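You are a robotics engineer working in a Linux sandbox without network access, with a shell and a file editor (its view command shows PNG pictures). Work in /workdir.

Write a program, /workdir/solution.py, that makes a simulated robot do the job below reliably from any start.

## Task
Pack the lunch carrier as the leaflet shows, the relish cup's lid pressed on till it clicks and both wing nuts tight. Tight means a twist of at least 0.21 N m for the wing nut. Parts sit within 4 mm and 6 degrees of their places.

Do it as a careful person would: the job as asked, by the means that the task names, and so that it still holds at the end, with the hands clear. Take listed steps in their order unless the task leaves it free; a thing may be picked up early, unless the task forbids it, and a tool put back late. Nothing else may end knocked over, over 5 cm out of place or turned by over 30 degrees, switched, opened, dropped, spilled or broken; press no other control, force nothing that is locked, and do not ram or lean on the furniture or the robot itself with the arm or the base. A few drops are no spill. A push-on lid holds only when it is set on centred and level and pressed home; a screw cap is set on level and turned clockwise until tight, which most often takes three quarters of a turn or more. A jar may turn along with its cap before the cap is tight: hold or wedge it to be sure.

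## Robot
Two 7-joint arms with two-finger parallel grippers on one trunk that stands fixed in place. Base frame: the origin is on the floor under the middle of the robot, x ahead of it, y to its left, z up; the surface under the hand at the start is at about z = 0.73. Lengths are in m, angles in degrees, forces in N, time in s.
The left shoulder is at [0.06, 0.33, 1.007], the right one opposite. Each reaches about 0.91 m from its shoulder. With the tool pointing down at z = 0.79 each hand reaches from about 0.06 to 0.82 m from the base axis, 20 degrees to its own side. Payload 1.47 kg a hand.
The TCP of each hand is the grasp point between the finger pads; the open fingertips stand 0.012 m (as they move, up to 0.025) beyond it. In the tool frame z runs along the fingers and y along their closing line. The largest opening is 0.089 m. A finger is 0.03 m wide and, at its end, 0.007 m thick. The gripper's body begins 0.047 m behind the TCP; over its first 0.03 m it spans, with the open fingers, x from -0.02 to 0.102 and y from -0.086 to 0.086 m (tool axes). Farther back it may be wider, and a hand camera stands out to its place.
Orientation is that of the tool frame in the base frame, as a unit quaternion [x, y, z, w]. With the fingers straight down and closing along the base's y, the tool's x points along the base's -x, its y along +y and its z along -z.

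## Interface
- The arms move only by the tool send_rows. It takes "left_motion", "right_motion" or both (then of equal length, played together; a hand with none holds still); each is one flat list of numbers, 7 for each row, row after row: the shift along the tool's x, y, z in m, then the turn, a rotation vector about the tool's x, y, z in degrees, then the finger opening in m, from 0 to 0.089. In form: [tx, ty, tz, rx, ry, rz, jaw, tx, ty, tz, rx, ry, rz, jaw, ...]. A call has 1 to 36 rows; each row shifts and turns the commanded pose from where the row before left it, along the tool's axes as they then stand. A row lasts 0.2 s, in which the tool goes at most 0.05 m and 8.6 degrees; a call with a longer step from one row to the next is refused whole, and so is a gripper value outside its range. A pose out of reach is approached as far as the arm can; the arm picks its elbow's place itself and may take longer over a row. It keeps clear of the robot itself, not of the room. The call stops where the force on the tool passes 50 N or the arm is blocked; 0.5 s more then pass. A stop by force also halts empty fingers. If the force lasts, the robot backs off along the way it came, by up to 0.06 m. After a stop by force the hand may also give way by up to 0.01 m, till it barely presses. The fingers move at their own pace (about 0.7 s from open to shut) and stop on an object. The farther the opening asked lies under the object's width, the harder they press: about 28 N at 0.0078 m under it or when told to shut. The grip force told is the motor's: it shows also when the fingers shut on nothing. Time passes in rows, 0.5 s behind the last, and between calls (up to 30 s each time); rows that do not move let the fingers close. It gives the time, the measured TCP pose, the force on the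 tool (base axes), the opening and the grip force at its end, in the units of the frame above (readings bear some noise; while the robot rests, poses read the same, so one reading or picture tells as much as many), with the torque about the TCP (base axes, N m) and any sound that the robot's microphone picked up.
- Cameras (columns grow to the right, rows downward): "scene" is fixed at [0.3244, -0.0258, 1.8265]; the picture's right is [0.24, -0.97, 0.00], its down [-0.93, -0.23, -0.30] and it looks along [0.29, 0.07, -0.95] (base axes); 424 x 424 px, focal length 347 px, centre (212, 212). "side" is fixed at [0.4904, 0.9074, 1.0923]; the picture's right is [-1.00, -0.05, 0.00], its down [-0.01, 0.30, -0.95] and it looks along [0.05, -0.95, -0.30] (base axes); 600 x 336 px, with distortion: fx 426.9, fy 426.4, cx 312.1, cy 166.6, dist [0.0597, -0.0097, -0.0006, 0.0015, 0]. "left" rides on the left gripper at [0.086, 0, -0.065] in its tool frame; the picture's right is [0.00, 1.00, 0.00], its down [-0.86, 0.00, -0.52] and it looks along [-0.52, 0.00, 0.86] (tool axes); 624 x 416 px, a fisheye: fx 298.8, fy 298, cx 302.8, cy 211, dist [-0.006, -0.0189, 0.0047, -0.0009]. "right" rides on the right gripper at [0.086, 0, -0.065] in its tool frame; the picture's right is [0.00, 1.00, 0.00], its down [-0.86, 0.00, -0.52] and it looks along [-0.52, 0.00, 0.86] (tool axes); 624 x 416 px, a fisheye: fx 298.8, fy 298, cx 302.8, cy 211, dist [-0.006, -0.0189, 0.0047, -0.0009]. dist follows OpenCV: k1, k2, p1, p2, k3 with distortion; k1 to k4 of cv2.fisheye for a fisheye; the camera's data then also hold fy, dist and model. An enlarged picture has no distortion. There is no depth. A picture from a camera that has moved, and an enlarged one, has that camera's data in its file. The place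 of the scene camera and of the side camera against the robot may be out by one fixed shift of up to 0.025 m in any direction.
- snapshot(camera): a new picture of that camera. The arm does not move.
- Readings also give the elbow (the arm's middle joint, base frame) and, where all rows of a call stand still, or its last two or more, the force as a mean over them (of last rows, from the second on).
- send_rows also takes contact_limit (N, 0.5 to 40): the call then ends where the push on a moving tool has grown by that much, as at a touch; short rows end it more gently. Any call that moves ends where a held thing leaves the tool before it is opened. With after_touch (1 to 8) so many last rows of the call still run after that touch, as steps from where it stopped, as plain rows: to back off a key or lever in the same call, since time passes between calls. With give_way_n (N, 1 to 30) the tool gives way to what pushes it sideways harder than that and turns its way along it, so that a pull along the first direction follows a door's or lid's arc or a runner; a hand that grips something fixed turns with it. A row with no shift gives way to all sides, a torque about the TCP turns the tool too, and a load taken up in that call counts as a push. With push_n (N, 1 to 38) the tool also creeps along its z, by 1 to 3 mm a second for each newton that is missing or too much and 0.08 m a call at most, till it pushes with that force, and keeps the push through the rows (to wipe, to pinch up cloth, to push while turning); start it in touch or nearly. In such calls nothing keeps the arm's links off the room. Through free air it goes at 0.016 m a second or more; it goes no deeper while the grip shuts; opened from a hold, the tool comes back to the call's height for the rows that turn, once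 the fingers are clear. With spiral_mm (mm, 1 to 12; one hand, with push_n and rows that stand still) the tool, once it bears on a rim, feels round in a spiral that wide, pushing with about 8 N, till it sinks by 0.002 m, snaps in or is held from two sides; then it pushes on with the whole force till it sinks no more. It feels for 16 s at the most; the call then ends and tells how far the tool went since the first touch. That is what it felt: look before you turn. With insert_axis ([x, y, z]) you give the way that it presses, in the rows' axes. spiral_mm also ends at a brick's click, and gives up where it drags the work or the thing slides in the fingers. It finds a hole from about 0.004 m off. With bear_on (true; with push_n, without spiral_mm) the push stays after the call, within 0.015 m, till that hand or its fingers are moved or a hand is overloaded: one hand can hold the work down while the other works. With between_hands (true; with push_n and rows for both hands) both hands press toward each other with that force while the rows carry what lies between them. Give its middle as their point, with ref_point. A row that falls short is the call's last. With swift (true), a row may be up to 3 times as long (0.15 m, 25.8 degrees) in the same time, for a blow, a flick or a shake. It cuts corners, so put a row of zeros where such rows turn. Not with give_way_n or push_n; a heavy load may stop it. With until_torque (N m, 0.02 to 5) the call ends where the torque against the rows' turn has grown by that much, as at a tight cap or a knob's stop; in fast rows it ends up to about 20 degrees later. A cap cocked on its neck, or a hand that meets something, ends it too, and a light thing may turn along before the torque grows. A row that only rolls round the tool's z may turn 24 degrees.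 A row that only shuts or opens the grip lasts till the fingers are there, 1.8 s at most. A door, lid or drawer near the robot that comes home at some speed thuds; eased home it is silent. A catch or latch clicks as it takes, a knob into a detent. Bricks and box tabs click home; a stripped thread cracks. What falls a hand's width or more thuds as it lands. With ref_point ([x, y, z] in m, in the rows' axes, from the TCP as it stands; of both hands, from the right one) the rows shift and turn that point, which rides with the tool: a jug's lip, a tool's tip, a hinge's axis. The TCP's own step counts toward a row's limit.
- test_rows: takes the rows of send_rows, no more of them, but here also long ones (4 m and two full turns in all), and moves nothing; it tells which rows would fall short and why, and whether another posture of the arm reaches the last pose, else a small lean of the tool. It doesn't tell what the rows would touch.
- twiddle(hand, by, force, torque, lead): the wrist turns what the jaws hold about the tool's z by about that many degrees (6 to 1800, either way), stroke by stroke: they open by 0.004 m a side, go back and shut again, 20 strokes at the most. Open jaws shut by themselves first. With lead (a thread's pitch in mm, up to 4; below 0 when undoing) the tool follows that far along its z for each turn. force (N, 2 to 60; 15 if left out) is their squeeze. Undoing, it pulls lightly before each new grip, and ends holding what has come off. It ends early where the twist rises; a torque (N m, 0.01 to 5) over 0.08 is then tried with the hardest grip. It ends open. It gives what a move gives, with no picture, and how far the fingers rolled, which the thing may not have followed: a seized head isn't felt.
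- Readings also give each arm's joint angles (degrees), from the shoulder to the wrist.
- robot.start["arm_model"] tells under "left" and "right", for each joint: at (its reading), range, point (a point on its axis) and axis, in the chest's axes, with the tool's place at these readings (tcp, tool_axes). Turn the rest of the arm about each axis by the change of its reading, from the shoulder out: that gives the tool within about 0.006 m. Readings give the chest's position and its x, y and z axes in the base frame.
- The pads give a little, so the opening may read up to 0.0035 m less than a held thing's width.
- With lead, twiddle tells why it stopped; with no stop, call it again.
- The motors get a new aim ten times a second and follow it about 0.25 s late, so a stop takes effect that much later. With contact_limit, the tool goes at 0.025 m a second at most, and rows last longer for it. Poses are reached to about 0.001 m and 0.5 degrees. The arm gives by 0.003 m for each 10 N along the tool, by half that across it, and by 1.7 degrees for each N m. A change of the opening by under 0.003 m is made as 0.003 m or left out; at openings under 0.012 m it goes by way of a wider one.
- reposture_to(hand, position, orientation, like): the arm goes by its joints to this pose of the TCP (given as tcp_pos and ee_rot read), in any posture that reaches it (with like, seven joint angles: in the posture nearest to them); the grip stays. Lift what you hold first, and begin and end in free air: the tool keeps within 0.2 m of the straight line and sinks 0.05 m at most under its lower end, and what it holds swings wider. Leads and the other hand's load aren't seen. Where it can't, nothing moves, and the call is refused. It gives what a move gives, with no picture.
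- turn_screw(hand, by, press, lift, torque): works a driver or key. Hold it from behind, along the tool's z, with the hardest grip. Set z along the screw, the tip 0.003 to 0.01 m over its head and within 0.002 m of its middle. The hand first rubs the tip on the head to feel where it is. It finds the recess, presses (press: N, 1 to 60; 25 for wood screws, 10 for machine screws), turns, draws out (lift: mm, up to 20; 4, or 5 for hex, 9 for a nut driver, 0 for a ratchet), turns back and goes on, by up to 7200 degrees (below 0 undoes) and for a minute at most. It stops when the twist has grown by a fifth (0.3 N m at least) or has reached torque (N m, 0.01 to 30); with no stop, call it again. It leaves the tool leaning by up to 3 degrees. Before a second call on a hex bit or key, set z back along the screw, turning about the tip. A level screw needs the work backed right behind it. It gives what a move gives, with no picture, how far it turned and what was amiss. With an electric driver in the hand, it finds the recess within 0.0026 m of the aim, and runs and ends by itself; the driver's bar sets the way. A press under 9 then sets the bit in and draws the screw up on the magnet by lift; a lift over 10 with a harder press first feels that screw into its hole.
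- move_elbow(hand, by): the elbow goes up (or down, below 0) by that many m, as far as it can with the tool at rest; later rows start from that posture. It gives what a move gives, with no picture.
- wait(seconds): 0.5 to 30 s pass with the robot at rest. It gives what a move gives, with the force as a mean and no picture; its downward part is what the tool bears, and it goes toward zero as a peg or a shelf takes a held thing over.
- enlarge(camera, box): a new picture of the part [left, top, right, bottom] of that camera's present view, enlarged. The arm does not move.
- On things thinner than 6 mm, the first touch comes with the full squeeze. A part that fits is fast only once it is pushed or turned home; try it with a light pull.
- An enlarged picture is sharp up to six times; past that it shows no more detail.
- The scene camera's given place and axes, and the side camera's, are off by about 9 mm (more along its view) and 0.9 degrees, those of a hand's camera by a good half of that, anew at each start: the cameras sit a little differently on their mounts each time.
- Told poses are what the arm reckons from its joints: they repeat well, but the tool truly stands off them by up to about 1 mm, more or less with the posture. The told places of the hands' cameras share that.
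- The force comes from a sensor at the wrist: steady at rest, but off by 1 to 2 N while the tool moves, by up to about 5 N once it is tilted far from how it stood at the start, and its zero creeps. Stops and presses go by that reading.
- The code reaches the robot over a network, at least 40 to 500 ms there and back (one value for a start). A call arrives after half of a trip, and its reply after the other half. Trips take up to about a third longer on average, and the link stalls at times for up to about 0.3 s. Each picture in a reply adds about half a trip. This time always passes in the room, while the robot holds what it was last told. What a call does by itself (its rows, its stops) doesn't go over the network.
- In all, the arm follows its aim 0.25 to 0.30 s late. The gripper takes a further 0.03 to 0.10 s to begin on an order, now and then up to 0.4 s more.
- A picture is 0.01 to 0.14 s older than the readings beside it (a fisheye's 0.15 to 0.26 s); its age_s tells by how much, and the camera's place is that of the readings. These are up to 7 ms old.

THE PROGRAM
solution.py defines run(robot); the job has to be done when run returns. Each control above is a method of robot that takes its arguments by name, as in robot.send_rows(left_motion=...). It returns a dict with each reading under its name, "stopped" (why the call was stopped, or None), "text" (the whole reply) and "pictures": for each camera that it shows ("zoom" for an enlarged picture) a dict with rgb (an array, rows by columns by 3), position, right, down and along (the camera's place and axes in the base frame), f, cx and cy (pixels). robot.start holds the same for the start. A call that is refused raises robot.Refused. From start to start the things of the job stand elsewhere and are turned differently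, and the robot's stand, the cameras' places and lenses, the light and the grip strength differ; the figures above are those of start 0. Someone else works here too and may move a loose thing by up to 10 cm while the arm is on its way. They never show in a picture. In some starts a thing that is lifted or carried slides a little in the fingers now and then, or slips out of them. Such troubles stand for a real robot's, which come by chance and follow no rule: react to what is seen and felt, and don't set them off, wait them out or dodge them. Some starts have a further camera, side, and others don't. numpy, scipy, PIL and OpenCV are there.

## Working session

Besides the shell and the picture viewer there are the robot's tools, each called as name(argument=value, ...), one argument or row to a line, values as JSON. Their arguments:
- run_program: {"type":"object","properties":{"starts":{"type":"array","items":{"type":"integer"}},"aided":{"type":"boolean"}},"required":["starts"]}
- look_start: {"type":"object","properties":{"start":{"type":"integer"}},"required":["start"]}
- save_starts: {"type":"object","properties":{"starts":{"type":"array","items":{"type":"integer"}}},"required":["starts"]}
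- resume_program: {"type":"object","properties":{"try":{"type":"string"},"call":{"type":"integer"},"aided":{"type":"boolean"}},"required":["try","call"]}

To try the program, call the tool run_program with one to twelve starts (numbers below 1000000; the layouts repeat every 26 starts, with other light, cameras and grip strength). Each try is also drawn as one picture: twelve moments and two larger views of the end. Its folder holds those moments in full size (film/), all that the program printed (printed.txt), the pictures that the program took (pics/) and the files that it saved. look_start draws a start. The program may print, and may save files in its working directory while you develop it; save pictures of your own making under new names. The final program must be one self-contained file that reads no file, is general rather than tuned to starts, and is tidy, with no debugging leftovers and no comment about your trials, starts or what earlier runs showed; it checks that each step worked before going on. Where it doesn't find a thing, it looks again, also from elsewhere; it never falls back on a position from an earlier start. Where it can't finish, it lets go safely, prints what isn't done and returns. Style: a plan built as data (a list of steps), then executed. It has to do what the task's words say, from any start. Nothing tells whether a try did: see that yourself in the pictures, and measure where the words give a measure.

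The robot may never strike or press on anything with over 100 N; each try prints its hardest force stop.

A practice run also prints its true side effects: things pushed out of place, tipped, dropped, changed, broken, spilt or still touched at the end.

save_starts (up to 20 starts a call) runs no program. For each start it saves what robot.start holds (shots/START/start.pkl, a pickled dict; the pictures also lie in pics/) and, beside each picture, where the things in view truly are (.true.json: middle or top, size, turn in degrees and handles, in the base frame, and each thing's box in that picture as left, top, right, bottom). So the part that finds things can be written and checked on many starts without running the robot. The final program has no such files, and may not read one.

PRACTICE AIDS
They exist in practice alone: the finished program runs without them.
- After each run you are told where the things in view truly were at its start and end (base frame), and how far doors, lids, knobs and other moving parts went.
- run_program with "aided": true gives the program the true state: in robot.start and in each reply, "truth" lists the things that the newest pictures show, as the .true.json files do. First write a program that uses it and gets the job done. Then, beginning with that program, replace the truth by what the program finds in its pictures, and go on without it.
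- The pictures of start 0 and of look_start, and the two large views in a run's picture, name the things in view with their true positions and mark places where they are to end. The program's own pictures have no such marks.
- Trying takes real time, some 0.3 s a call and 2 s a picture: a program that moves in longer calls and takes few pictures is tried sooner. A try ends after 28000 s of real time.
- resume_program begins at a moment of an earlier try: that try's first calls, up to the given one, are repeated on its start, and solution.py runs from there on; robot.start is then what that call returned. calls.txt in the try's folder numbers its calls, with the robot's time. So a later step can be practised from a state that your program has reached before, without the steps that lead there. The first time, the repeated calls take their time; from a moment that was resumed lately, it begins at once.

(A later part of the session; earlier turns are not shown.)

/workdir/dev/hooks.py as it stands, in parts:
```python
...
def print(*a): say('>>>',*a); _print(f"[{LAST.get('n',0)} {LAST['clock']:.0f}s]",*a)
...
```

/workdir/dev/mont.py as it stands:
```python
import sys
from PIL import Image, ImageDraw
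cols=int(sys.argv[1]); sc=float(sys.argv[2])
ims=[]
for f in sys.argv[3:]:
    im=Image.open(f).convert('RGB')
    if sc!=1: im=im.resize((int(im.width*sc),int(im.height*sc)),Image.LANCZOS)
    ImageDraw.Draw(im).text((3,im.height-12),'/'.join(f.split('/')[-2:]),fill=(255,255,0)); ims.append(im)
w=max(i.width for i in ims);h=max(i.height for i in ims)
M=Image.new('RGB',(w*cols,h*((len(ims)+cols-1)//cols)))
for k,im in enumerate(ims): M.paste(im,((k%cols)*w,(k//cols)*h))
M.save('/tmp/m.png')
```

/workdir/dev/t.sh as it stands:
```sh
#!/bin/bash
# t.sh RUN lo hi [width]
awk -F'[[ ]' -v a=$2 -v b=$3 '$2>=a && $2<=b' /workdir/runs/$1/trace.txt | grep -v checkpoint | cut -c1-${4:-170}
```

```bash
cd /workdir; sed -n 400,760p src/50_job*; cat dev/hooks.py dev/x9.py dev/lib.py dev/nuts.py; ls dev runs
```

```text
    def has_fallen(self, part):
        return part in FALLEN_GRIPS and tilt_of(self.locate(part)) > 50

    def fetch(self, part, grips, goals, rise):
        """Has a part in a hand, ready for one of the goals on the carrier; gives the hand and that goal's index."""
        if hand := self.holder(part):
            self.lift_clear(hand)
        else:
            hand = (self.hand_over if self.has_fallen(part) else self.pick)(part, grips, goals, rise)
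        self.check_hold(hand)
        k = self.easiest(hand, [goal @ inv(hand.hold) for goal in goals], hand.grip.opening, self.obstacles(), rise)[1]
        if k is None:
            raise Trouble(f"the {part.name} lies awkwardly in the fingers")
        self.aimed = part, inv(self.places[FRAME]) @ goals[k]
        return hand, k

    def lower(self, hand, tool, asked, asides, limit, stride, beyond=7 * MM):
        """Lowers a load to its seat; tool(rise) is the hand's pose that far over it, and asked what the arm needs for
        tool(0). Where the load catches, it is set down again at each of the asides. Gives how high it stays."""
        rise = None
        for aside in [None] + asides:
            if rise is not None:
                asked = shifted(hand.line_up(shifted(tool(rise + 3 * MM), aside), 0.6 * MM), -(rise + 3 * MM) * Z)
            hand.feel(shifted(asked, -beyond * Z), limit, stride)
            if (hand.pose - tool(0))[2, 3] > SEATED:
                with contextlib.suppress(Trouble):
                    self.check_hold(hand)
            if (rise := (hand.pose - tool(0))[2, 3]) < SEATED:
                break
        return rise

    def let_go(self, hand):
        """Opens the fingers and draws them off the part."""
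        if hand.load:
            self.places[hand.load], hand.load = hand.pose @ hand.hold, None
        hand.set_jaw(hand.grip.opening)
        hand.go(hand.drawn_in(shifted(hand.pose, 0.04 * Z)), stride=0.012)

    def put_down(self, hand, place):
        """Sets what a hand holds down on the table or a board, at about that pose."""
        self.travel(hand, hand.drawn_in(shifted(place @ inv(hand.hold), 0.06 * Z)))
        with contextlib.suppress(Trouble):
            self.check_hold(hand)
        hand.go(hand.drawn_in(shifted(place @ inv(hand.hold), 0.04 * Z)))
        hand.feel(shifted(place @ inv(hand.hold), -0.015 * Z), 3, stride=3 * MM)
        self.let_go(hand)

    def put_back(self, hand):
        """Sets a load down where it came from. If that is not free, or the load is a nut, which is safer and easier
        to take from the middle of a board, it goes to the nearest place where a pan stood."""
        part, obstacles = hand.load, self.obstacles()
        homes = sorted((self.homes[pan] for pan in PANS if pan in self.homes),
                       key=lambda home: np.linalg.norm(home - hand.shoulder))
        free = [home for home in [self.homes[part]] * (part not in NUTS) + homes
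                if np.hypot(*(obstacles - home)[:, :2].T).min() > 0.04]

        def standing(home, yaw):
            T = turn(Z, yaw) @ hand.attitude
            return shifted(T, home - foot_of(part, T))

        goals = (goal for home in free for yaw in (0, 45, -45, 90, -90, 135, -135, 180)
                 if self.easiest(hand, [(goal := standing(home, yaw)) @ inv(hand.hold)], hand.grip.opening,
                                 obstacles, 0.03)[0] < np.inf)
        self.put_down(hand, next(goals, standing(self.homes[part], 0)))

    def check_seat(self, hand, part, seat):
        if not sits(part, self.sight(hand, part, 3), seat):
            raise Trouble(f"the {part.name} does not sit as it should")
        self.pack(part)

    def pack(self, part):
        self.places[part], self.aimed = levelled(self.places[part]), None
        self.packed.append(part)

    def unpack(self, part):
        """No longer counts on a part being on its seat, so that the next look round checks it."""
        self.aimed = part, inv(self.places[FRAME]) @ self.places[part]
        self.packed.remove(part)

    def free_hands(self):
        """Takes the hands off the work, putting back whatever they still carry."""
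        for hand in self.out[::-1]:
            hand.rest()
            hand.aim = hand.told
            if hand.load and hand.grips_something:
                self.lift_clear(hand)
                self.put_back(hand)
            elif hand.pose[2, 3] < self.ceiling or tilt_of(hand.pose) < 150:
                if hand.grips_something:
                    hand.set_jaw(hand.read("opening") + 0.012)
                hand.load = None
                hand.go(hand.drawn_in(backed_off(hand.pose)), stride=8 * MM)
            hand.load = None

    def retire(self):
        self.free_hands()
        for hand in self.out[::-1]:
            self.park(hand)

    # The steps.

    def take_stock(self, frame):
        """With the hands free, looks anew for the loose parts and the carrier."""
        self.free_hands()
        self.places = {part: T for part, T in self.places.items() if part in [frame] + self.packed}
        for hand in self.hands:
            if hand.mount is CAMERA_MOUNT:
                self.calibrate(hand)
            self.survey(hand, SURVEY_SPOTS[0], LOOSE_PARTS)
        self.locate(frame)
        self.find_carrier()
        self.found.append(frame)

    def thread_on(self, part, grips, height):
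        """Lowers a part over both rods till its foot is that high (mm) on the frame."""
        seats = [level(height * MM * Z, yaw) for yaw in (0, 180)]
        entry = (ROD_TOP - height) * MM - part.marks[0, 2]

        def tool(rise):
            return shifted(self.places[FRAME] @ seats[k], rise * Z) @ inv(hand.hold)

        goals, afresh = [self.places[FRAME] @ seat for seat in seats], not (self.holder(part) or self.has_fallen(part))
        if afresh:
            hand, g, k = self.choose(part, grips, goals, entry + 0.025)
            self.find_rods(hand, shifted(goals[k], entry * Z) @ g.at)
        hand, k = self.fetch(part, grips, goals, entry + 0.025)
        near = self.find_rods(hand, tool(entry), known=afresh)
        self.travel(hand, hand.raised(tool(entry), self.ceiling))
        self.check_hold(hand)
        if not hand.feel(tool(entry + 0.011), 5, stride=5 * MM):
            raise Trouble(f"the {part.name} met something over the rods")
        asked = hand.line_up(tool(entry + 0.005), 0.7 * MM)
        if not hand.feel(shifted(asked, -0.017 * Z), 3, stride=1 * MM):
            raise Trouble(f"the {part.name} does not go over the rods")
        self.sight_rod(hand, near, 2)
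        if self.lower(hand, tool, shifted(asked, -(entry + 0.005) * Z), [0 * X] * 2, 5, 4 * MM) > 8 * MM:
            raise Trouble(f"the {part.name} sticks on the rods")
        self.let_go(hand)
        self.check_seat(hand, part, self.places[FRAME] @ seats[k])

    def set_on(self, part, grips, support, height):
        """Sets a round part on the middle of another, with its foot that much (mm) higher than the other's."""
        def seat():
            return level(self.places[support][:3, 3] + height * MM * Z, 20 * k)

        def tool(rise):
            return shifted(seat(), rise * Z) @ inv(hand.hold)

        goals = [level(self.places[support][:3, 3] + height * MM * Z, yaw) for yaw in range(0, 360, 20)]
        hand, k = self.fetch(part, grips, goals, 0.04)
        self.travel(hand, hand.drawn_in(tool(0.07)))
        try:
            self.sight(hand, support, 8)
        except Trouble:
            if support is CUP:
                self.unpack(CUP)
            raise
        hand.go(tool(0.04), tool(0.025))
        self.check_hold(hand)
        self.sight(hand, support, 2)
        asked = hand.line_up(tool(0.012), 0.5 * MM)
        if self.lower(hand, tool, shifted(asked, -0.012 * Z), AROUND, 3, 1 * MM) > 2 * SEATED:
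            raise Trouble(f"the {part.name} does not go down to its seat")
        self.let_go(hand)
        self.check_seat(hand, part, seat())

    def press_home(self, lid):
        """Presses on the middle of a lid till it is heard to click."""
        hand, g, _ = self.choose(lid, fingertip_presses(11.1), [self.places[lid]], 0.03)

        def tool(rise):
            return shifted(levelled(self.places[lid]), rise * Z) @ g.at

        def clicked():
            return any(word in sound for h in self.hands for sound in h.heard for word in ("snap", "click"))

        hand.jaw = 0
        self.unpack(lid)
        self.travel(hand, tool(0.04))
        self.sight(hand, lid, 4)
        asked = hand.line_up(tool(0.005), 1 * MM)
        hand.bear_on(tool(0), 40, until=clicked)
        hand.go(shifted(asked, -0.006 * Z), tool(0.04), stride=4 * MM)
        if not clicked():
            raise Trouble(f"the {lid.name} does not click")
        self.pack(lid)
        self.fastened.append(lid)

    def centre(self, cup, lid, grips, pan):
        """Measures a closed cup against its pan from above and, if it has wandered, shifts it back by its lid."""
        hand, middle = self.out[0], self.places[pan][:3, 3] + 0.05 * Z
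        for _ in range(4):
            self.travel(hand, self.vantage(hand, middle, hand.posed(middle, -Z, 0)))
            off = flat(carry(self.sight(hand, pan, 4), 41 * MM * Z) - carry(self.sight(hand, lid, 24), 11 * MM * Z))
            self.places[cup][:2, 3] = self.places[lid][:2, 3]
            if np.linalg.norm(off) < 2 * MM:
                return self.centred.append(cup)
            hand = self.grasp(lid, grips, [shifted(self.places[lid], off)], 0.03)
            start = hand.pose
            hand.go(shifted(start, 3 * MM * Z), shifted(start, off + 3 * MM * Z), stride=2 * MM)
            hand.feel(shifted(start, off - 2 * MM * Z), 3, stride=1 * MM)
            self.let_go(hand)
        raise Trouble(f"the {cup.name} does not stay in the middle of the {pan.name}")

    def two_views(self, hand, tip, near):
        """Two poses close to the pose near from which the camera sees a rod's tip from different sides."""
        obstacles, around, options = self.obstacles(), tip + 3 * MM * grid(SIDES, SIDES, (-2, 1)), []
        for shift in grid(span(0.03, 0.015), span(0.03, 0.015), (0, 0.015, 0.03, 0.045)):
            T = shifted(near, shift)
            if hand.sees(T, around, self.screens).all():
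                effort = hand.strain(T) + self.cramp(T, hand.grip.opening, obstacles) + shift[2] / 0.045
                effort += sum(part is ROD and gap(T, P)[0] < 0.012 for part, P in self.tried)
                options.append((T, hand.lens(T).eye - tip, effort))
        pairs = [(a[2] + b[2] + 60 / (1 + angle_between(a[1], b[1])), a[0], b[0])
                 for a, b in itertools.combinations(options, 2)]
        effort, *poses = min(pairs, key=lambda pair: pair[0], default=[np.inf])
        if not np.isfinite(effort):
            raise Trouble(f"the {hand.side} hand finds no place to look from")
        return poses

    def start_nut(self, nut):
        """Sets a nut on a free rod, so deep that the thread keeps it."""
        taken = [self.side_of(other) for other in NUTS if other in self.packed]
        seats = [level(np.array([side * ROD_X, 0, ROD_TOP - NUT_ENTRY]) * MM, yaw)
                 for side in SIDES if side not in taken for yaw in range(0, 360, 15)]

        def tool(rise):
            return shifted(self.places[FRAME] @ seats[k], rise * Z) @ inv(hand.hold)

        goals = [self.places[FRAME] @ seat for seat in seats]
        try:
            hand, k = self.fetch(nut, wing_grips(least_bite=1.6), goals, 0.03)
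        except OutOfReach:
            self.aimed = None
            self.put_back(self.pick(nut, moving_grips, [self.locate(nut)], 0.04))
            hand, k = self.fetch(nut, wing_grips(least_bite=0.5), goals, 0.03)
        side, sightings = np.sign(seats[k][0, 3]), []
        self.travel(hand, hand.raised(tool(0.03), self.ceiling))
        for T in self.two_views(hand, rod_tip(self.places[FRAME], side)[:3, 3], tool(0.025)):
            if not (hand.feel(shifted(T, 0.01 * Z), 6, stride=5 * MM) and hand.feel(T, 6, stride=5 * MM)):
                raise Trouble(f"the {hand.side} hand met something beside the rod")
            self.tried.append((ROD, T))
            sightings.append(self.sight_rod(hand, side, 5))
        self.fit_frame(sightings)
        hand.go(tool(0.025), stride=8 * MM)
        self.check_hold(hand)
        asked = hand.line_up(tool(0.009), 0.4 * MM)
        if self.lower(hand, tool, shifted(asked, -0.009 * Z), AROUND, 3, 1 * MM, beyond=2 * MM) > SEATED:
            raise Trouble(f"the {nut.name} does not slip over the rod's tip")
        self.let_go(hand)
        self.check_seat(hand, nut, self.places[FRAME] @ seats[k])

    def wing_poses(self, hand, nut):
        """The poses in which a hand holds a nut on its rod with room to turn it, the most room first."""
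        at = levelled(self.places[nut])
        poses = [at @ g.at for g in face_grips(at)]
        return sorted([T for T in poses if -LAST_ROLL <= hand.roll(T) < LAST_ROLL - FINAL_TURN], key=hand.roll)

    def take_wings(self, hand, nut, like):
        """From just over a nut on its rod, measures it and closes the fingers on its wings."""
        at = levelled(self.sight(hand, nut, 5))
        T = min([at @ g.at for g in face_grips(at)], key=lambda T: gap(T, like)[1])
        asked = hand.line_up(shifted(T, 0.011 * Z), 0.9 * MM)
        if not hand.feel(shifted(asked, -0.011 * Z), 5):
            raise Trouble(f"the fingers met something on their way round the {nut.name}")
        hand.set_jaw(0)
        if not 2 * MM < hand.read("opening") < 7 * MM:
            raise Trouble(f"the fingers do not lie on the wings of the {nut.name}")
        return inv(hand.pose) @ at

    def leave_wings(self, hand, nut, hold):
        self.places[nut] = hand.pose @ hold
        hand.set_jaw(WING_OPENING)
        hand.go(shifted(hand.pose, 0.02 * Z), stride=8 * MM)

    def run_down(self, nut):
        """Spins a nut down, half a turn at a time, till it meets the handle; the carrier is kept from creeping."""
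        hand = min(self.hands, key=lambda h: h.strain(h.posed(self.places[nut][:3, 3] + 0.055 * Z, -Z, 0)))
        hand.jaw = WING_OPENING
        self.travel(hand, shifted(self.wing_poses(hand, nut)[0], 0.02 * Z))
        strokes, first = [], self.sight(hand, nut, 5)
        while len(strokes) < 20 and strokes.count(False) < 3:
            hold = self.take_wings(hand, nut, hand.pose)
            back = np.clip(flat((first - self.places[nut])[:3, 3]) / 2, -2 * MM, 2 * MM)
            strokes.append(hand.roll_by(min(180, LAST_ROLL - hand.roll(hand.pose)), 10, back, until_torque=0.13))
            self.leave_wings(hand, nut, hold)
            if not strokes[-1] and (self.places[nut] - self.places[FRAME])[2, 3] < (ROD_TOP - NUT_ENTRY - 2.5) * MM:
                self.snug.append(nut)
                return self.find_carrier()
            hand.roll_by(hand.roll(self.wing_poses(hand, nut)[0]) - hand.roll(hand.pose), 20)
        raise Trouble(f"the {nut.name} does not come down on the handle")
< truncated lines 292-324 >
...ed(turning, 0.02 * Z))
        self.sight(turner, nut, 5)
        self.move(holder, backed_off(press))
        if not holder.feel(shifted(press, 0.006 * Z), 5, stride=5 * MM):
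            raise Trouble(f"the {holder.side} hand met something over the pan lid")
        holder.bear_on(press, 14)
        turner.rest()
        zero, twists = turner.read("wrist_torque")[2], [0, 0]
        hold = self.take_wings(turner, nut, turning)
        while (min(twists[-2:]) < TIGHT and len(twists) < 70 and turner.roll(turner.pose) < LAST_ROLL
               and hands_apart(turner.pose @ turn(Z, 4), press) > 0.015):
            turner.roll_by(4, 2)
            twists.append(turner.read("wrist_torque")[2] - zero)
        if len(twists) > 10:
            self.fastened = [part for part in self.fastened if part not in NUTS]
        self.leave_wings(turner, nut, hold)
        holder.go(shifted(press, 0.006 * Z), backed_off(press), stride=8 * MM)
        self.park(holder)
        return min(twists[-2:]) >= TIGHT

    def tighten(self, nut):
        for _ in range(5):
            tight = self.held_stroke(nut)
            self.find_carrier()
            if tight:
                return self.fastened.append(nut)
        raise Trouble(f"the {nut.name} turns on without getting tight")


import pickle, time as _time
np.set_printoptions(suppress=True,precision=1,linewidth=220)
LOG=[]; CALLS=[]; LAST={'clock':0,'truth':[]}
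def P6(T): return f"{T[:3,3]*1000} y{yaw_of(T):.1f} t{tilt_of(T):.1f}"
def V6(T): return untwist(T)*[1e3,1e3,1e3,57.3,57.3,57.3]
import signal
def _late(*a): raise RuntimeError('watchdog')
def watch(t):
    try: signal.signal(signal.SIGALRM,_late); signal.alarm(t)
    except ValueError: LAST['nowatch']=1
class Spy:
    def __init__(s,r): s.r=r; s.start=r.start; s.Refused=r.Refused; s.n=0
    def __getattr__(s,k):
        f=getattr(s.r,k)
        def g(**a):
            watch(0); r=f(**a); s.n+=1; LAST['n']=s.n; watch(240)
            if s.n>4500: raise RuntimeError('too many calls')
            if 'clock' in r: LAST['clock']=r['clock']
            if k not in('enlarge','snapshot','test_rows'):
                side='left' if 'left_motion' in a or a.get('hand')=='left' else 'right' if 'right_motion' in a or a.get('hand')=='right' else LAST.get('side','left'); LAST['side']=side
                CALLS.append(f"{s.n} {r['clock']:.1f} {k} {side[0]} rows{len(a.get(side+'_motion',[]))//7} { {x:y for x,y in a.items() if 'motion' not in x} } "+' '.join(f"{x[0:3]}={r[side+'_'+x]}" for x in('tcp_pos','ee_rot','force','wrist_torque','opening','grasp_force','joint angles'))+f" {r['stopped'] or ''}")
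            if r.get('truth'): LAST['truth']=r['truth']
            snd=[l for l in r.get('text','').split('\n') if any(w in l.lower() for w in('sound','click','thud','heard','crack'))]
            if snd: say('SOUND',[x[:200] for x in snd],[k for k in r if 'sound' in k])
            if r.get('stopped'): say('stop:',r['stopped'][:110]) if 'as much as was asked' not in r['stopped'] else 0
            return r
        return g
TRACE=[]
def say(*a): TRACE.append(f"[{LAST.get('n',0)} {LAST['clock']:.0f}s] "+' '.join(str(x) for x in a))
_print=print
def print(*a): say('>>>',*a); _print(f"[{LAST.get('n',0)} {LAST['clock']:.0f}s]",*a)
_view=Hand.view
def _v(self,picture):
    v=_view(self,picture); v.rec=dict(n=LAST.get('n',0),side=self.side,picture=picture,mount=self.mount,opening=v.opening,fits={},truth=LAST['truth'],hold=self.hold); LOG.append(v.rec); return v
Hand.view=_v
_match=match
def match(shape,T,views):
    q=_match(shape,T,views)
    for v in views:
        if hasattr(v,'rec') and q>=v.rec['fits'].get(shape.name,(-1,))[0]-(1 if len(views)>1 else 0): v.rec['fits'][shape.name]=(q,T,v.project(carry(T,seen_outline(shape,T,v)[:,:3])))
    return q
def dump():
    open('log.txt','w').write('\n'.join(CALLS)); open('trace.txt','w').write('\n'.join(TRACE)+'\n')
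    for r in LOG:
        im=r['picture']['rgb'].copy(); y=14
        for name,(q,T,px) in r['fits'].items():
            if q>.3:
                for u,v in px: cv2.circle(im,(int(round(u)),int(round(v))),1,(0,255,255),-1)
            cv2.putText(im,f"{name} {q:.2f}",(3,y+14),0,.5,(255,255,0)); y+=14
        cv2.putText(im,f"#{r['n']} {r['side']}",(3,14),0,.5,(255,255,0))
        cv2.imwrite(f"v{r['n']:04d}.jpg",im[...,::-1])
        r['picture']=dict(r['picture'],rgb=cv2.imencode('.jpg',r['picture']['rgb'],[cv2.IMWRITE_JPEG_QUALITY,97,cv2.IMWRITE_JPEG_SAMPLING_FACTOR,cv2.IMWRITE_JPEG_SAMPLING_FACTOR_444])[1])
    pickle.dump(LOG,open('views.pkl','wb'))
def st(h,tag=''):
    say(tag,h.side[0],P6(h.pose),'lag',V6(inv(h.aim)@h.told)[:3],'F',h.read('force'),'M',np.array2string(h.read('wrist_torque'),precision=2),'jaw',round(float(h.read('opening'))*1000,1),h.read('grasp_force'))

def trace(cls,name,after):
    f=getattr(cls,name)
    def g(self,*a,**k):
        r=f(self,*a,**k); after(self,r,*a,**k); return r
    setattr(cls,name,g)
def tr(name):
    c=[t for t in LAST['truth'] if all(w in t['name'] for w in name.split())]
    return [(np.round(np.array(t['centre'])*1000,1).tolist(),t.get('yaw'),t.get('tilt')) for t in c]
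trace(Job,'check_hold',lambda j,r,h: say('hold vs plan',V6(h.grip.at@h.hold),f"q{LOG[-1]['fits'].get(h.load.name,[0])[0]:.2f}",'jaw',round(float(h.read('opening'))*1000,1),h.read('grasp_force')))
trace(Job,'choose',lambda j,r,part,*a: say('==',part.name,r[0].side,'grip',P6(r[1].at),'at',P6(j.places[part])))
trace(Job,'fit_frame',lambda j,r,S: say('frame',P6(j.places[FRAME]),'miss %.2f'%(frame_from(j.places[FRAME],S)[1]*1000)))
trace(Job,'sight',lambda j,r,h,part,reach: say('sight',part.name,P6(r),f"q{LOG[-1]['fits'].get(part.name,[0])[0]:.2f}"))
trace(Hand,'line_up',lambda h,r,goal,tol: say('lined',(h.pose-goal)[:3,3]*1000,'asked',(r-goal)[:3,3]*1000))
trace(Hand,'feel',lambda h,r,*a,**k: say('feel',r,'load' if h.load else 'tool',P6(h.pose@h.hold if h.load else h.pose),'F',h.read('force')))
import base64,zlib
def checkpoint(job,tag):
    names={p:p.name for p in LOOSE_PARTS+NUTS+[ROD]}
    d=dict(places={names[p]:T for p,T in job.places.items()},packed=[names[p] for p in job.packed],out=[h.side for h in job.out],snug=[names[p] for p in job.snug],fastened=[names[p] for p in job.fastened],centred=[names[p] for p in job.centred],
           homes={names[p]:T for p,T in job.homes.items()},found=[names[p] for p in job.found],aimed=job.aimed and (names[job.aimed[0]],job.aimed[1]),tried=[(names[p],T) for p,T in job.tried],
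           hands=[{k:v for k,v in vars(h).items() if k in('state','bias','mount','jaw','aim','hold','heard','attitude')}|dict(load=h.load and h.load.name,grip=getattr(h,'grip',None) and vars(h.grip)) for h in job.hands],
           start={k:v for k,v in job.robot.start.items() if k not in('pictures','truth')},
           pics={s:dict(job.robot.start['pictures'][s]) for s in('left','right')},n=LAST['n'])
    for h in d['hands']: h['state']={k:v for k,v in h['state'].items() if k not in('pictures','truth')}
    for s in d['pics']: d['pics'][s]['rgb']=d['pics'][s]['rgb']*0
    d['uncalibrated']=[h.side for h in job.hands if h.mount is CAMERA_MOUNT]
    open(f"ck_{LAST['n']}.txt",'w').write("CK='"+base64.b64encode(zlib.compress(pickle.dumps(d))).decode()+"'\n"); say('checkpoint',tag,LAST['n'])
def restore(robot):
    d=pickle.loads(zlib.decompress(base64.b64decode(CK))); parts={p.name:p for p in LOOSE_PARTS+NUTS+[ROD]}
    robot=Spy(robot); robot.start=dict(d['start'],pictures=d['pics']); robot.n=LAST['n']=d['n']; job=Job(robot)
    job.places={parts[n]:T for n,T in d['places'].items()}; job.packed=[parts[n] for n in d['packed']]
    for h,v in zip(job.hands,d['hands']):
        vars(h).update(v); h.load=parts.get(v['load']); h.grip=v['grip'] and Grip(**({'shut':0.02,'cost':0,'sink':0.005*v['grip'].get('grounded',0)}|{k:x for k,x in v['grip'].items() if k not in('width','grounded')}))
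        if h.side in d.get('out',[d.get('busy')]): job.out.append(h)
    job.snug=[parts[n] for n in d.get('snug',[])]; job.fastened=[parts[n] for n in d.get('fastened',[])]
    job.homes={parts[n]:foot_of(parts[n],T) if T.ndim==2 else T for n,T in d.get('homes',{}).items()}; job.centred=[parts[n] for n in d.get('centred',['relish cup'] if 'pan lid' in d['packed'] else [])]
    for h in job.hands:
        if h.load and h.attitude is None: h.attitude=d['homes'][h.load.name]
    job.found=[parts[n] for n in d.get('found',['frame'])]
    job.aimed=d.get('aimed') and (parts[d['aimed'][0]],d['aimed'][1]); job.tried=[(parts[n],T) for n,T in d.get('tried',[])]
    return job
trace(Hand,'bear_on',lambda h,r,*a,**k: st(h,'bearing'))
trace(Hand,'roll_by',lambda h,r,deg,step,*a,**k: st(h,f'rolled {deg:.0f} {r}') if step<15 else 0)
trace(Job,'sight_rod',lambda j,r,h,side,reach: say('rod',r[2]*1000,'was',rod_tip(j.places[FRAME],side)[:3,3]*1000,'elev %.0f'%(90-angle_between(r[1]-r[2],Z)),f"q{LOG[-1]['fits'].get('rod',[0])[0]:.2f}"))
trace(Job,'follow',lambda j,r,top,seen: say('follow',top.name,P6(seen),f"q{LOG[-1]['fits'].get(top.name,[0])[0]:.2f}",'frame',P6(j.places[FRAME])))
trace(Job,'survey',lambda j,r,h,where,parts: say('survey',h.side[0],where,' '.join(f'{k}:{v[0]:.2f}' for k,v in LOG[-1]['fits'].items()),'known',len(j.places)))
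trace(Job,'pair_for',lambda j,r,nut: say('pair',r[0].side,P6(r[1]),'holder',P6(r[3])))
trace(Job,'meeting',lambda j,r,giver,taker,*a: say('meeting',giver.side,V6(r[0]),'along',r[0][:3,2],'taker along',(r[0]@giver.hold@r[1].at)[:3,2]))
trace(Job,'seek',lambda j,r,h,view,part,z: say('seek',part.name,f'z{z*1000:.0f} q{r[0]:.2f}',P6(r[1])) if r[1] is not None and part in j.homes else 0)
trace(Hand,'close',lambda h,r,g: st(h,'closed'))
trace(Hand,'untwist_arm',lambda h,r: say('untwisted',h.side,h.read('joint angles'),P6(h.pose),h.state['text'][:200].replace('\n',' ')))
trace(Job,'put_down',lambda j,r,h,place: say('put down at',P6(place)))


_run=run
def _wrap(step):
    f=step.action
    def g(job,*a):
        say('####',step.text)
        try: f(job,*a)
        finally: checkpoint(job,step.text)
    step.action=g
for _s in PLAN: _wrap(_s)
def run(robot):
    t0=_time.time()
    try:
        if 'CK' in globals():
            job=restore(robot); globals()['Job']=lambda r: job; _run(job.robot)
        else: _run(Spy(robot))
    finally:
        watch(0); say('nowatch' if LAST.get('nowatch') else '','real time',round(_time.time()-t0),'cpu',round(_time.process_time())); dump()
import glob,pickle,sys,time
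from PIL import Image, ImageDraw
for f in sorted(glob.glob('/workdir/src/*.py')): exec(compile(open(f).read(),f,'exec'))
np.set_printoptions(suppress=True,linewidth=200,precision=2)
def draw(view,P,col=(0,255,255),im=None):
    if im is None: im=view.rgb.copy()
    for u,v in view.project(P[:,:3]):
        if abs(u)<1e4 and abs(v)<1e4: cv2.circle(im,(int(round(u)),int(round(v))),1,col,-1)
    return im
def sheet(ims,cols,sc=1,labels=None,out='/tmp/m.png'):
    ims=[Image.fromarray(i) for i in ims]
    if sc!=1: ims=[i.resize((int(i.width*sc),int(i.height*sc)),Image.LANCZOS) for i in ims]
    w=max(i.width for i in ims);h=max(i.height for i in ims)
    M=Image.new('RGB',(w*cols,h*((len(ims)+cols-1)//cols)))
    for k,im in enumerate(ims):
        if labels: ImageDraw.Draw(im).text((3,3),str(labels[k]),fill=(255,255,0))
        M.paste(im,((k%cols)*w,(k//cols)*h))
    M.save(out)
def load(run):
    out={}
    for r in pickle.load(open(f'/workdir/runs/{run}/views.pkl','rb')):
        p=dict(r['picture'],rgb=cv2.imdecode(r['picture']['rgb'],1)); v=View(p,r['mount'],r['opening']); v.rec=r; out[r['n']]=v
    return out
def P6(T): return f"{(T[:3,3]*1000).round(2)} y{yaw_of(T):.2f} t{tilt_of(T):.1f}"
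def V6(T): return untwist(T)*[1e3,1e3,1e3,57.3,57.3,57.3]
exec(open('/workdir/dev/lib.py').read())
import re,json
class R: pass
r=R(); r.start=pickle.load(open('/workdir/shots/7/start.pkl','rb'))
def bite(at,g):
    tool=g.at@pose(fingertip(0.032)*Z)
    return -max(carry(inv(tool),grid([16*s],(-1.9,1.9),(10,14))*MM)[:,2].min() for s in SIDES)*1000
def test(tag,at,frame):
    job=Job(r); job.places={FRAME:frame}
    for p,h in zip(PANS+[PAN_LID,HANDLE],(7,45,83,121,157.5,155)): job.places[p]=frame@pose(h*MM*Z); job.packed.append(p)
    nut=NUTS[0]; job.places[nut]=at
    goals=[frame@level(np.array([s*ROD_X,0,ROD_TOP-NUT_ENTRY])*MM,y) for s in SIDES for y in range(0,360,15)]
    t=time.time(); out=f"{tag} {P6(at)} roll {np.degrees(np.arcsin(at[2,0])):.0f} low {foot_of(nut,at)[2]*1000:.1f} | "
    try:
        h,g,k=job.choose(nut,wing_grips(1.6),goals,0.03); out+=f"direct {h.side} bite {bite(at,g):.1f} lean {180-tilt_of(at@g.at):.0f} cost {g.cost:.1f}"
    except OutOfReach:
        try:
            h,g,k=job.choose(nut,moving_grips,[at],0.04); out+=f"MOVE {h.side} open {g.opening*1000:.0f} lean {180-tilt_of(at@g.at):.0f} cost {g.cost:.1f} sink {g.sink*1000:.0f} tool {P6(at@g.at)}"
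        except OutOfReach: out+="!!!!! none"
    print(out,f"{time.time()-t:.1f}s")
if __name__=='__main__':
  for run in sys.argv[1:]:
    V=load(run); seen=[]
    frame=None
    for n,v in sorted(V.items()):
        for name,(q,T,_) in v.rec['fits'].items():
            if 'nut' in name and q>.7 and T[2,3]<.76 and np.linalg.norm(v.eye-T[:3,3])<.26 and all(gap(T,S)[0]>.005 or gap(T,S)[1]>10 for S in seen):
                seen.append(T); test(f"{run[4:]} {n}",T,level((.55,0,.73),90))
dev:
ba.py
base.py
cal.py
chk1.py
ed.py
fake.py
fing.py
fing2.py
fing3.py
fing4.py
fing5.py
fing6.py
fit2.py
fit3.py
fit4.py
fith.py
fith2.py
fitparts.py
geo.py
hold1.py
hooks.py
lib.py
lie1.py
lie2.py
mc1.py
meet.py
meet2.py
mont.py
montage.py
nuts.py
plan.py
plan2.py
plan3.py
rise.py
showlog.py
t.sh
tq.py
truths.py
vs.py
x1.py
x10.py
x11.py
x2.py
x3.py
x4.py
x5.py
x6.py
x7.py
x8.py
x9.py
zb.py

runs:
003_start9
004_start6
005_start0
006_start13
006_start14
006_start18
006_start22
006_start8
007_start6
008_start0
008_start11
008_start15
008_start7
009_start11
009_start15
009_start21
010_start6
011_start6
012_start6
013_start6
014_start6
015_start6
016_start6
017_start6
018_start6
019_start6
020_start6
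021_start6
022_start6
023_start6
024_start6
025_start6
026_start6
027_start6
028_start6
028_start7
029_start100
029_start101
029_start102
029_start103
029_start104
029_start105
030_start106
030_start107
030_start108
030_start109
030_start110
030_start111
030_start112
030_start113
030_start114
030_start115
030_start116
030_start117
031_start108
032_start111
033_start111
034_start116
035_start118
035_start119
036_start108
037_start120
037_start121
037_start122
037_start123
037_start124
037_start125
037_start126
037_start127
037_start128
037_start129
037_start130
037_start131
038_start132
038_start133
038_start134
038_start135
038_start136
038_start137
038_start138
038_start139
038_start149
038_start154
038_start155
038_start156
039_start137
040_start140
040_start141
040_start142
040_start143
040_start144
040_start145
040_start146
040_start147
040_start148
040_start150
040_start151
040_start152
```

```bash
cd /workdir; sed -n 688,726p src/50_job*; ls runs/040_start146 | head -150 | tr '\n' ' '; dev/t.sh 040_start146 425 500 200; cat runs/040_start146/printed.txt | tail -60
```

```text
                return self.find_carrier()
            hand.roll_by(hand.roll(self.wing_poses(hand, nut)[0]) - hand.roll(hand.pose), 20)
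        raise Trouble(f"the {nut.name} does not come down on the handle")

    def pair_for(self, nut):
        """The hand that turns a nut and its pose; the other hand and a pose in which it bears on the pan lid."""
        lid = level(self.places[PAN_LID][:3, 3], yaw_of(self.places[FRAME]))
        presses, options = [lid @ T for T in leaning_presses()], []
        obstacles = self.obstacles(without=[PAN_LID, RED, CUP, CUP_LID])
        for turner, holder in itertools.permutations(self.hands):
            strains = [holder.strain(T) + holder.strain(backed_off(T)) for T in presses]
            for turning in self.wing_poses(turner, nut):
                options += [(turner.strain(turning) + strain / 2, turner, turning, holder, T)
                            for strain, T in zip(strains, presses)]
        least, choice = np.inf, None
        for effort, turner, turning, holder, T in sorted(options, key=lambda option: option[0]):
            if effort < least:
                effort += crowding(turner, turning, holder, T)
            if effort < least:
                room = min(hands_apart(turning @ turn(Z, a), T) for a in (0, FINAL_TURN / 2, FINAL_TURN))
                effort += max(0, 0.05 - room) / 0.015 if room > 0.02 else np.inf
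            for rise in (0.006, 0):
                if effort < least:
                    effort += self.cramp(shifted(T, rise * Z), 0, obstacles, -T[:3, 2], 7 * MM) / 2
            if effort < least:
                least, choice = effort, (turner, turning, holder, T)
        if choice is None:
            raise Trouble(f"the hands find no room to turn the {nut.name} and hold the carrier")
        return choice

    def held_stroke(self, nut):
        """Turns a nut on, with the other hand holding the carrier down, as far as there is room; True once tight.
        If it goes on by much, the other nut may have come slack and no longer counts as tight."""
        turner, turning, holder, press = self.pair_for(nut)
        turner.jaw, holder.jaw = WING_OPENING, 0
        self.travel(turner, shifted(turning, 0.02 * Z))
        self.sight(turner, nut, 5)
        self.move(holder, backed_off(press))
        if not holder.feel(shifted(press, 0.006 * Z), 5, stride=5 * MM):
calls.txt ck_131.txt ck_193.txt ck_207.txt ck_225.txt ck_24.txt ck_272.txt ck_291.txt ck_310.txt ck_346.txt ck_376.txt ck_398.txt ck_427.txt ck_444.txt ck_461.txt ck_471.txt ck_487.txt ck_494.txt ck_510.txt ck_518.txt ck_534.txt ck_544.txt ck_560.txt ck_566.txt ck_582.txt ck_589.txt ck_606.txt ck_613.txt ck_629.txt ck_72.txt film film.png log.txt pics printed.txt solution.py trace.txt v0004.jpg v0008.jpg v0015.jpg v0019.jpg v0023.jpg v0024.jpg v0028.jpg v0032.jpg v0037.jpg v0041.jpg v0047.jpg v0051.jpg v0055.jpg v0065.jpg v0072.jpg v0078.jpg v0082.jpg v0087.jpg v0090.jpg v0097.jpg v0109.jpg v0113.jpg v0117.jpg v0125.jpg v0131.jpg v0137.jpg v0141.jpg v0146.jpg v0150.jpg v0157.jpg v0161.jpg v0165.jpg v0169.jpg v0187.jpg v0193.jpg v0198.jpg v0202.jpg v0207.jpg v0214.jpg v0220.jpg v0224.jpg v0225.jpg v0229.jpg v0233.jpg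 v0238.jpg v0242.jpg v0249.jpg v0253.jpg v0257.jpg v0261.jpg v0267.jpg v0272.jpg v0280.jpg v0283.jpg v0290.jpg v0297.jpg v0298.jpg v0299.jpg v0305.jpg v0309.jpg v0310.jpg v0317.jpg v0321.jpg v0327.jpg v0333.jpg v0337.jpg v0338.jpg v0346.jpg v0351.jpg v0354.jpg v0360.jpg v0364.jpg v0367.jpg v0368.jpg v0376.jpg v0383.jpg v0403.jpg v0404.jpg v0410.jpg v0415.jpg v0426.jpg v0427.jpg v0432.jpg v0436.jpg v0443.jpg v0450.jpg v0456.jpg v0460.jpg v0461.jpg v0471.jpg v0476.jpg v0482.jpg v0486.jpg v0487.jpg v0494.jpg v0499.jpg v0505.jpg v0509.jpg v0510.jpg v0518.jpg v0523.jpg v0529.jpg v0533.jpg v0534.jpg v0541.jpg v0544.jpg v0549.jpg v0555.jpg v0559.jpg v0560.jpg v0566.jpg v0571.jpg v0577.jpg [426 749s] sight red pan [594.1 -28.6 850.8] y-90.8 t0.1 q0.81
[427 749s] sight relish cup lid [592.7 -29.8 872.9] y-0.1 t6.8 q0.96
[427 749s] #### set the pan lid on the red pan
[427 749s] == pan lid left grip [ 0.   0.  35.4] y80.0 t180.0 at [734.4 335.2 738.6] y-0.0 t0.4
[432 761s] sight pan lid [732.7 335.7 737.2] y0.0 t0.3 q0.97
[432 761s] == pan lid left grip [ 0.   0.  35.4] y80.0 t180.0 at [732.7 335.7 737.2] y0.0 t0.3
[436 766s] sight pan lid [732.7 335.4 737.4] y0.0 t0.3 q0.96
[438 770s] feel True tool [732.6 333.8 774.2] y79.8 t179.7 F [-1.3  0.8 -0.4]
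[439 771s] closed l [732.6 333.9 774.5] y79.8 t179.7 lag [-1.3  0.1 -1.7] F [-1.2  0.8 -0.3] M [-0.09 -0.26 -0.01] jaw 24.4 25.2
[440 773s] feel True load [733.2 334.1 764.9] y0.0 t0.3 F [-1.7  0.7 -1.2]
[443 776s] hold vs plan [ 0.2  1.4 -1.6  0.   0.2  0.2] q0.90 jaw 24.4 24.6
[444 781s] SOUND ['heard: thud'] []
[444 781s] stop: stopped in row 17 (left hand): the held thing left the tool; the commanded pose is now the measured one
[444 781s] >>> Could not set the pan lid on the red pan: the left arm was stopped: stopped in row 17 (left hand): the held thing left the tool; the commanded pose is now the measured one.
[444 781s] #### look over the table and find the frame
[450 789s] seek pan lid z738 q0.55 [681.4  50.  738.7] y0.0 t2.5
[450 789s] survey l (0.62, 0.29) handle:0.28 pan lid:0.55 known 8
[456 801s] survey r (0.62, 0.29) handle:0.72 known 9
[460 808s] follow red pan [594.2 -27.9 850.3] y-90.6 t0.5 q0.75 frame [593.4 -26.9 729.9] y89.5 t0.0
[461 808s] follow red pan [594.  -27.9 851.6] y-90.8 t0.5 q0.80 frame [593.2 -26.9 729.9] y89.4 t0.0
[461 808s] #### set the pan lid on the red pan
[461 808s] == pan lid left grip [ 1.2  6.6 38.8] y80.0 t164.0 at [681.4  50.  738.7] y0.0 t2.5
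[471 829s] >>> Could not set the pan lid on the red pan: the pan lid is no longer where it was.
[471 829s] #### look over the table and find the frame
[476 840s] seek pan lid z738 q0.56 [681.1  51.  739.4] y0.0 t2.4
[476 840s] survey l (0.62, 0.29) handle:0.28 pan lid:0.56 known 8
[482 851s] survey r (0.62, 0.29) handle:0.69 known 9
[486 859s] follow red pan [595.  -27.9 850.5] y-90.8 t1.0 q0.77 frame [594.3 -27.  729.9] y89.3 t0.0
[487 859s] follow red pan [594.1 -28.  851.6] y-90.8 t0.5 q0.80 frame [593.3 -27.  729.9] y89.3 t0.0
[487 859s] #### set the pan lid on the red pan
[487 859s] == pan lid left grip [ 1.2  6.6 38.8] y80.0 t164.0 at [681.1  51.  739.4] y0.0 t2.4
[494 876s] >>> Could not set the pan lid on the red pan: the pan lid is no longer where it was.
[494 876s] #### look over the table and find the frame
[499 886s] seek pan lid z738 q0.56 [681.1  50.8 739.1] y0.0 t2.7
[499 886s] survey l (0.62, 0.29) handle:0.30 pan lid:0.56 known 8
[207 366s] Could not thread the red pan on the rods: the red pan is no longer where it was.
[291 512s] Could not set the relish cup in the red pan: the left arm was stopped: stopped in row 8 (left hand): the held thing left the tool; the commanded pose is now the measured one.
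[444 781s] Could not set the pan lid on the red pan: the left arm was stopped: stopped in row 17 (left hand): the held thing left the tool; the commanded pose is now the measured one.
[471 829s] Could not set the pan lid on the red pan: the pan lid is no longer where it was.
[494 876s] Could not set the pan lid on the red pan: the pan lid is no longer where it was.
[518 924s] Could not set the pan lid on the red pan: the pan lid is no longer where it was.
[544 975s] Could not set the pan lid on the red pan: the pan lid is no longer where it was.
[566 1020s] Could not set the pan lid on the red pan: the pan lid is no longer where it was.
[589 1066s] Could not set the pan lid on the red pan: the pan lid is no longer where it was.
[613 1114s] Could not set the pan lid on the red pan: the pan lid is no longer where it was.
[631 1151s] Not done: set the pan lid on the red pan; thread the handle on the rods; set the first wing nut on a rod; spin the first wing nut down; set the second wing nut on the other rod; spin the second wing nut down; tighten the first wing nut; tighten the second wing nut.
```

```bash
cd /workdir; cd runs/040_start146; python /workdir/dev/mont.py 3 1 v0450.jpg v0460.jpg v0471.jpg v0494.jpg v0518.jpg v0541.jpg v0544.jpg v0566.jpg v0456.jpg; ls; python - <<'E'
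import json,glob
print(glob.glob('/workdir/shots/7/*'))
E
```

```text
calls.txt
ck_131.txt
ck_193.txt
ck_207.txt
ck_225.txt
ck_24.txt
ck_272.txt
ck_291.txt
ck_310.txt
ck_346.txt
ck_376.txt
ck_398.txt
ck_427.txt
ck_444.txt
ck_461.txt
ck_471.txt
ck_487.txt
ck_494.txt
ck_510.txt
ck_518.txt
ck_534.txt
ck_544.txt
ck_560.txt
ck_566.txt
ck_582.txt
ck_589.txt
ck_606.txt
ck_613.txt
ck_629.txt
ck_72.txt
film
film.png
log.txt
pics
printed.txt
solution.py
trace.txt
v0004.jpg
v0008.jpg
v0015.jpg
v0019.jpg
v0023.jpg
v0024.jpg
v0028.jpg
v0032.jpg
v0037.jpg
v0041.jpg
v0047.jpg
v0051.jpg
v0055.jpg
v0065.jpg
v0072.jpg
v0078.jpg
v0082.jpg
v0087.jpg
v0090.jpg
v0097.jpg
v0109.jpg
v0113.jpg
v0117.jpg
v0125.jpg
v0131.jpg
v0137.jpg
v0141.jpg
v0146.jpg
v0150.jpg
v0157.jpg
v0161.jpg
v0165.jpg
v0169.jpg
v0187.jpg
v0193.jpg
v0198.jpg
v0202.jpg
v0207.jpg
v0214.jpg
v0220.jpg
v0224.jpg
v0225.jpg
v0229.jpg
v0233.jpg
v0238.jpg
v0242.jpg
v0249.jpg
v0253.jpg
v0257.jpg
v0261.jpg
v0267.jpg
v0272.jpg
v0280.jpg
v0283.jpg
v0290.jpg
v0297.jpg
v0298.jpg
v0299.jpg
v0305.jpg
v0309.jpg
v0310.jpg
v0317.jpg
v0321.jpg
v0327.jpg
v0333.jpg
v0337.jpg
v0338.jpg
v0346.jpg
v0351.jpg
v0354.jpg
v0360.jpg
v0364.jpg
v0367.jpg
v0368.jpg
v0376.jpg
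v0383.jpg
v0403.jpg
v0404.jpg
v0410.jpg
v0415.jpg
v0426.jpg
v0427.jpg
v0432.jpg
v0436.jpg
v0443.jpg
v0450.jpg
v0456.jpg
v0460.jpg
v0461.jpg
v0471.jpg
v0476.jpg
v0482.jpg
v0486.jpg
v0487.jpg
v0494.jpg
v0499.jpg
v0505.jpg
v0509.jpg
v0510.jpg
v0518.jpg
v0523.jpg
v0529.jpg
v0533.jpg
v0534.jpg
v0541.jpg
v0544.jpg
v0549.jpg
v0555.jpg
v0559.jpg
v0560.jpg
v0566.jpg
v0571.jpg
v0577.jpg
v0581.jpg
v0582.jpg
v0589.jpg
v0594.jpg
v0600.jpg
v0605.jpg
v0606.jpg
v0613.jpg
v0618.jpg
v0624.jpg
v0628.jpg
v0629.jpg
views.pkl
['/workdir/shots/7/start.pkl', '/workdir/shots/7/pics']
```

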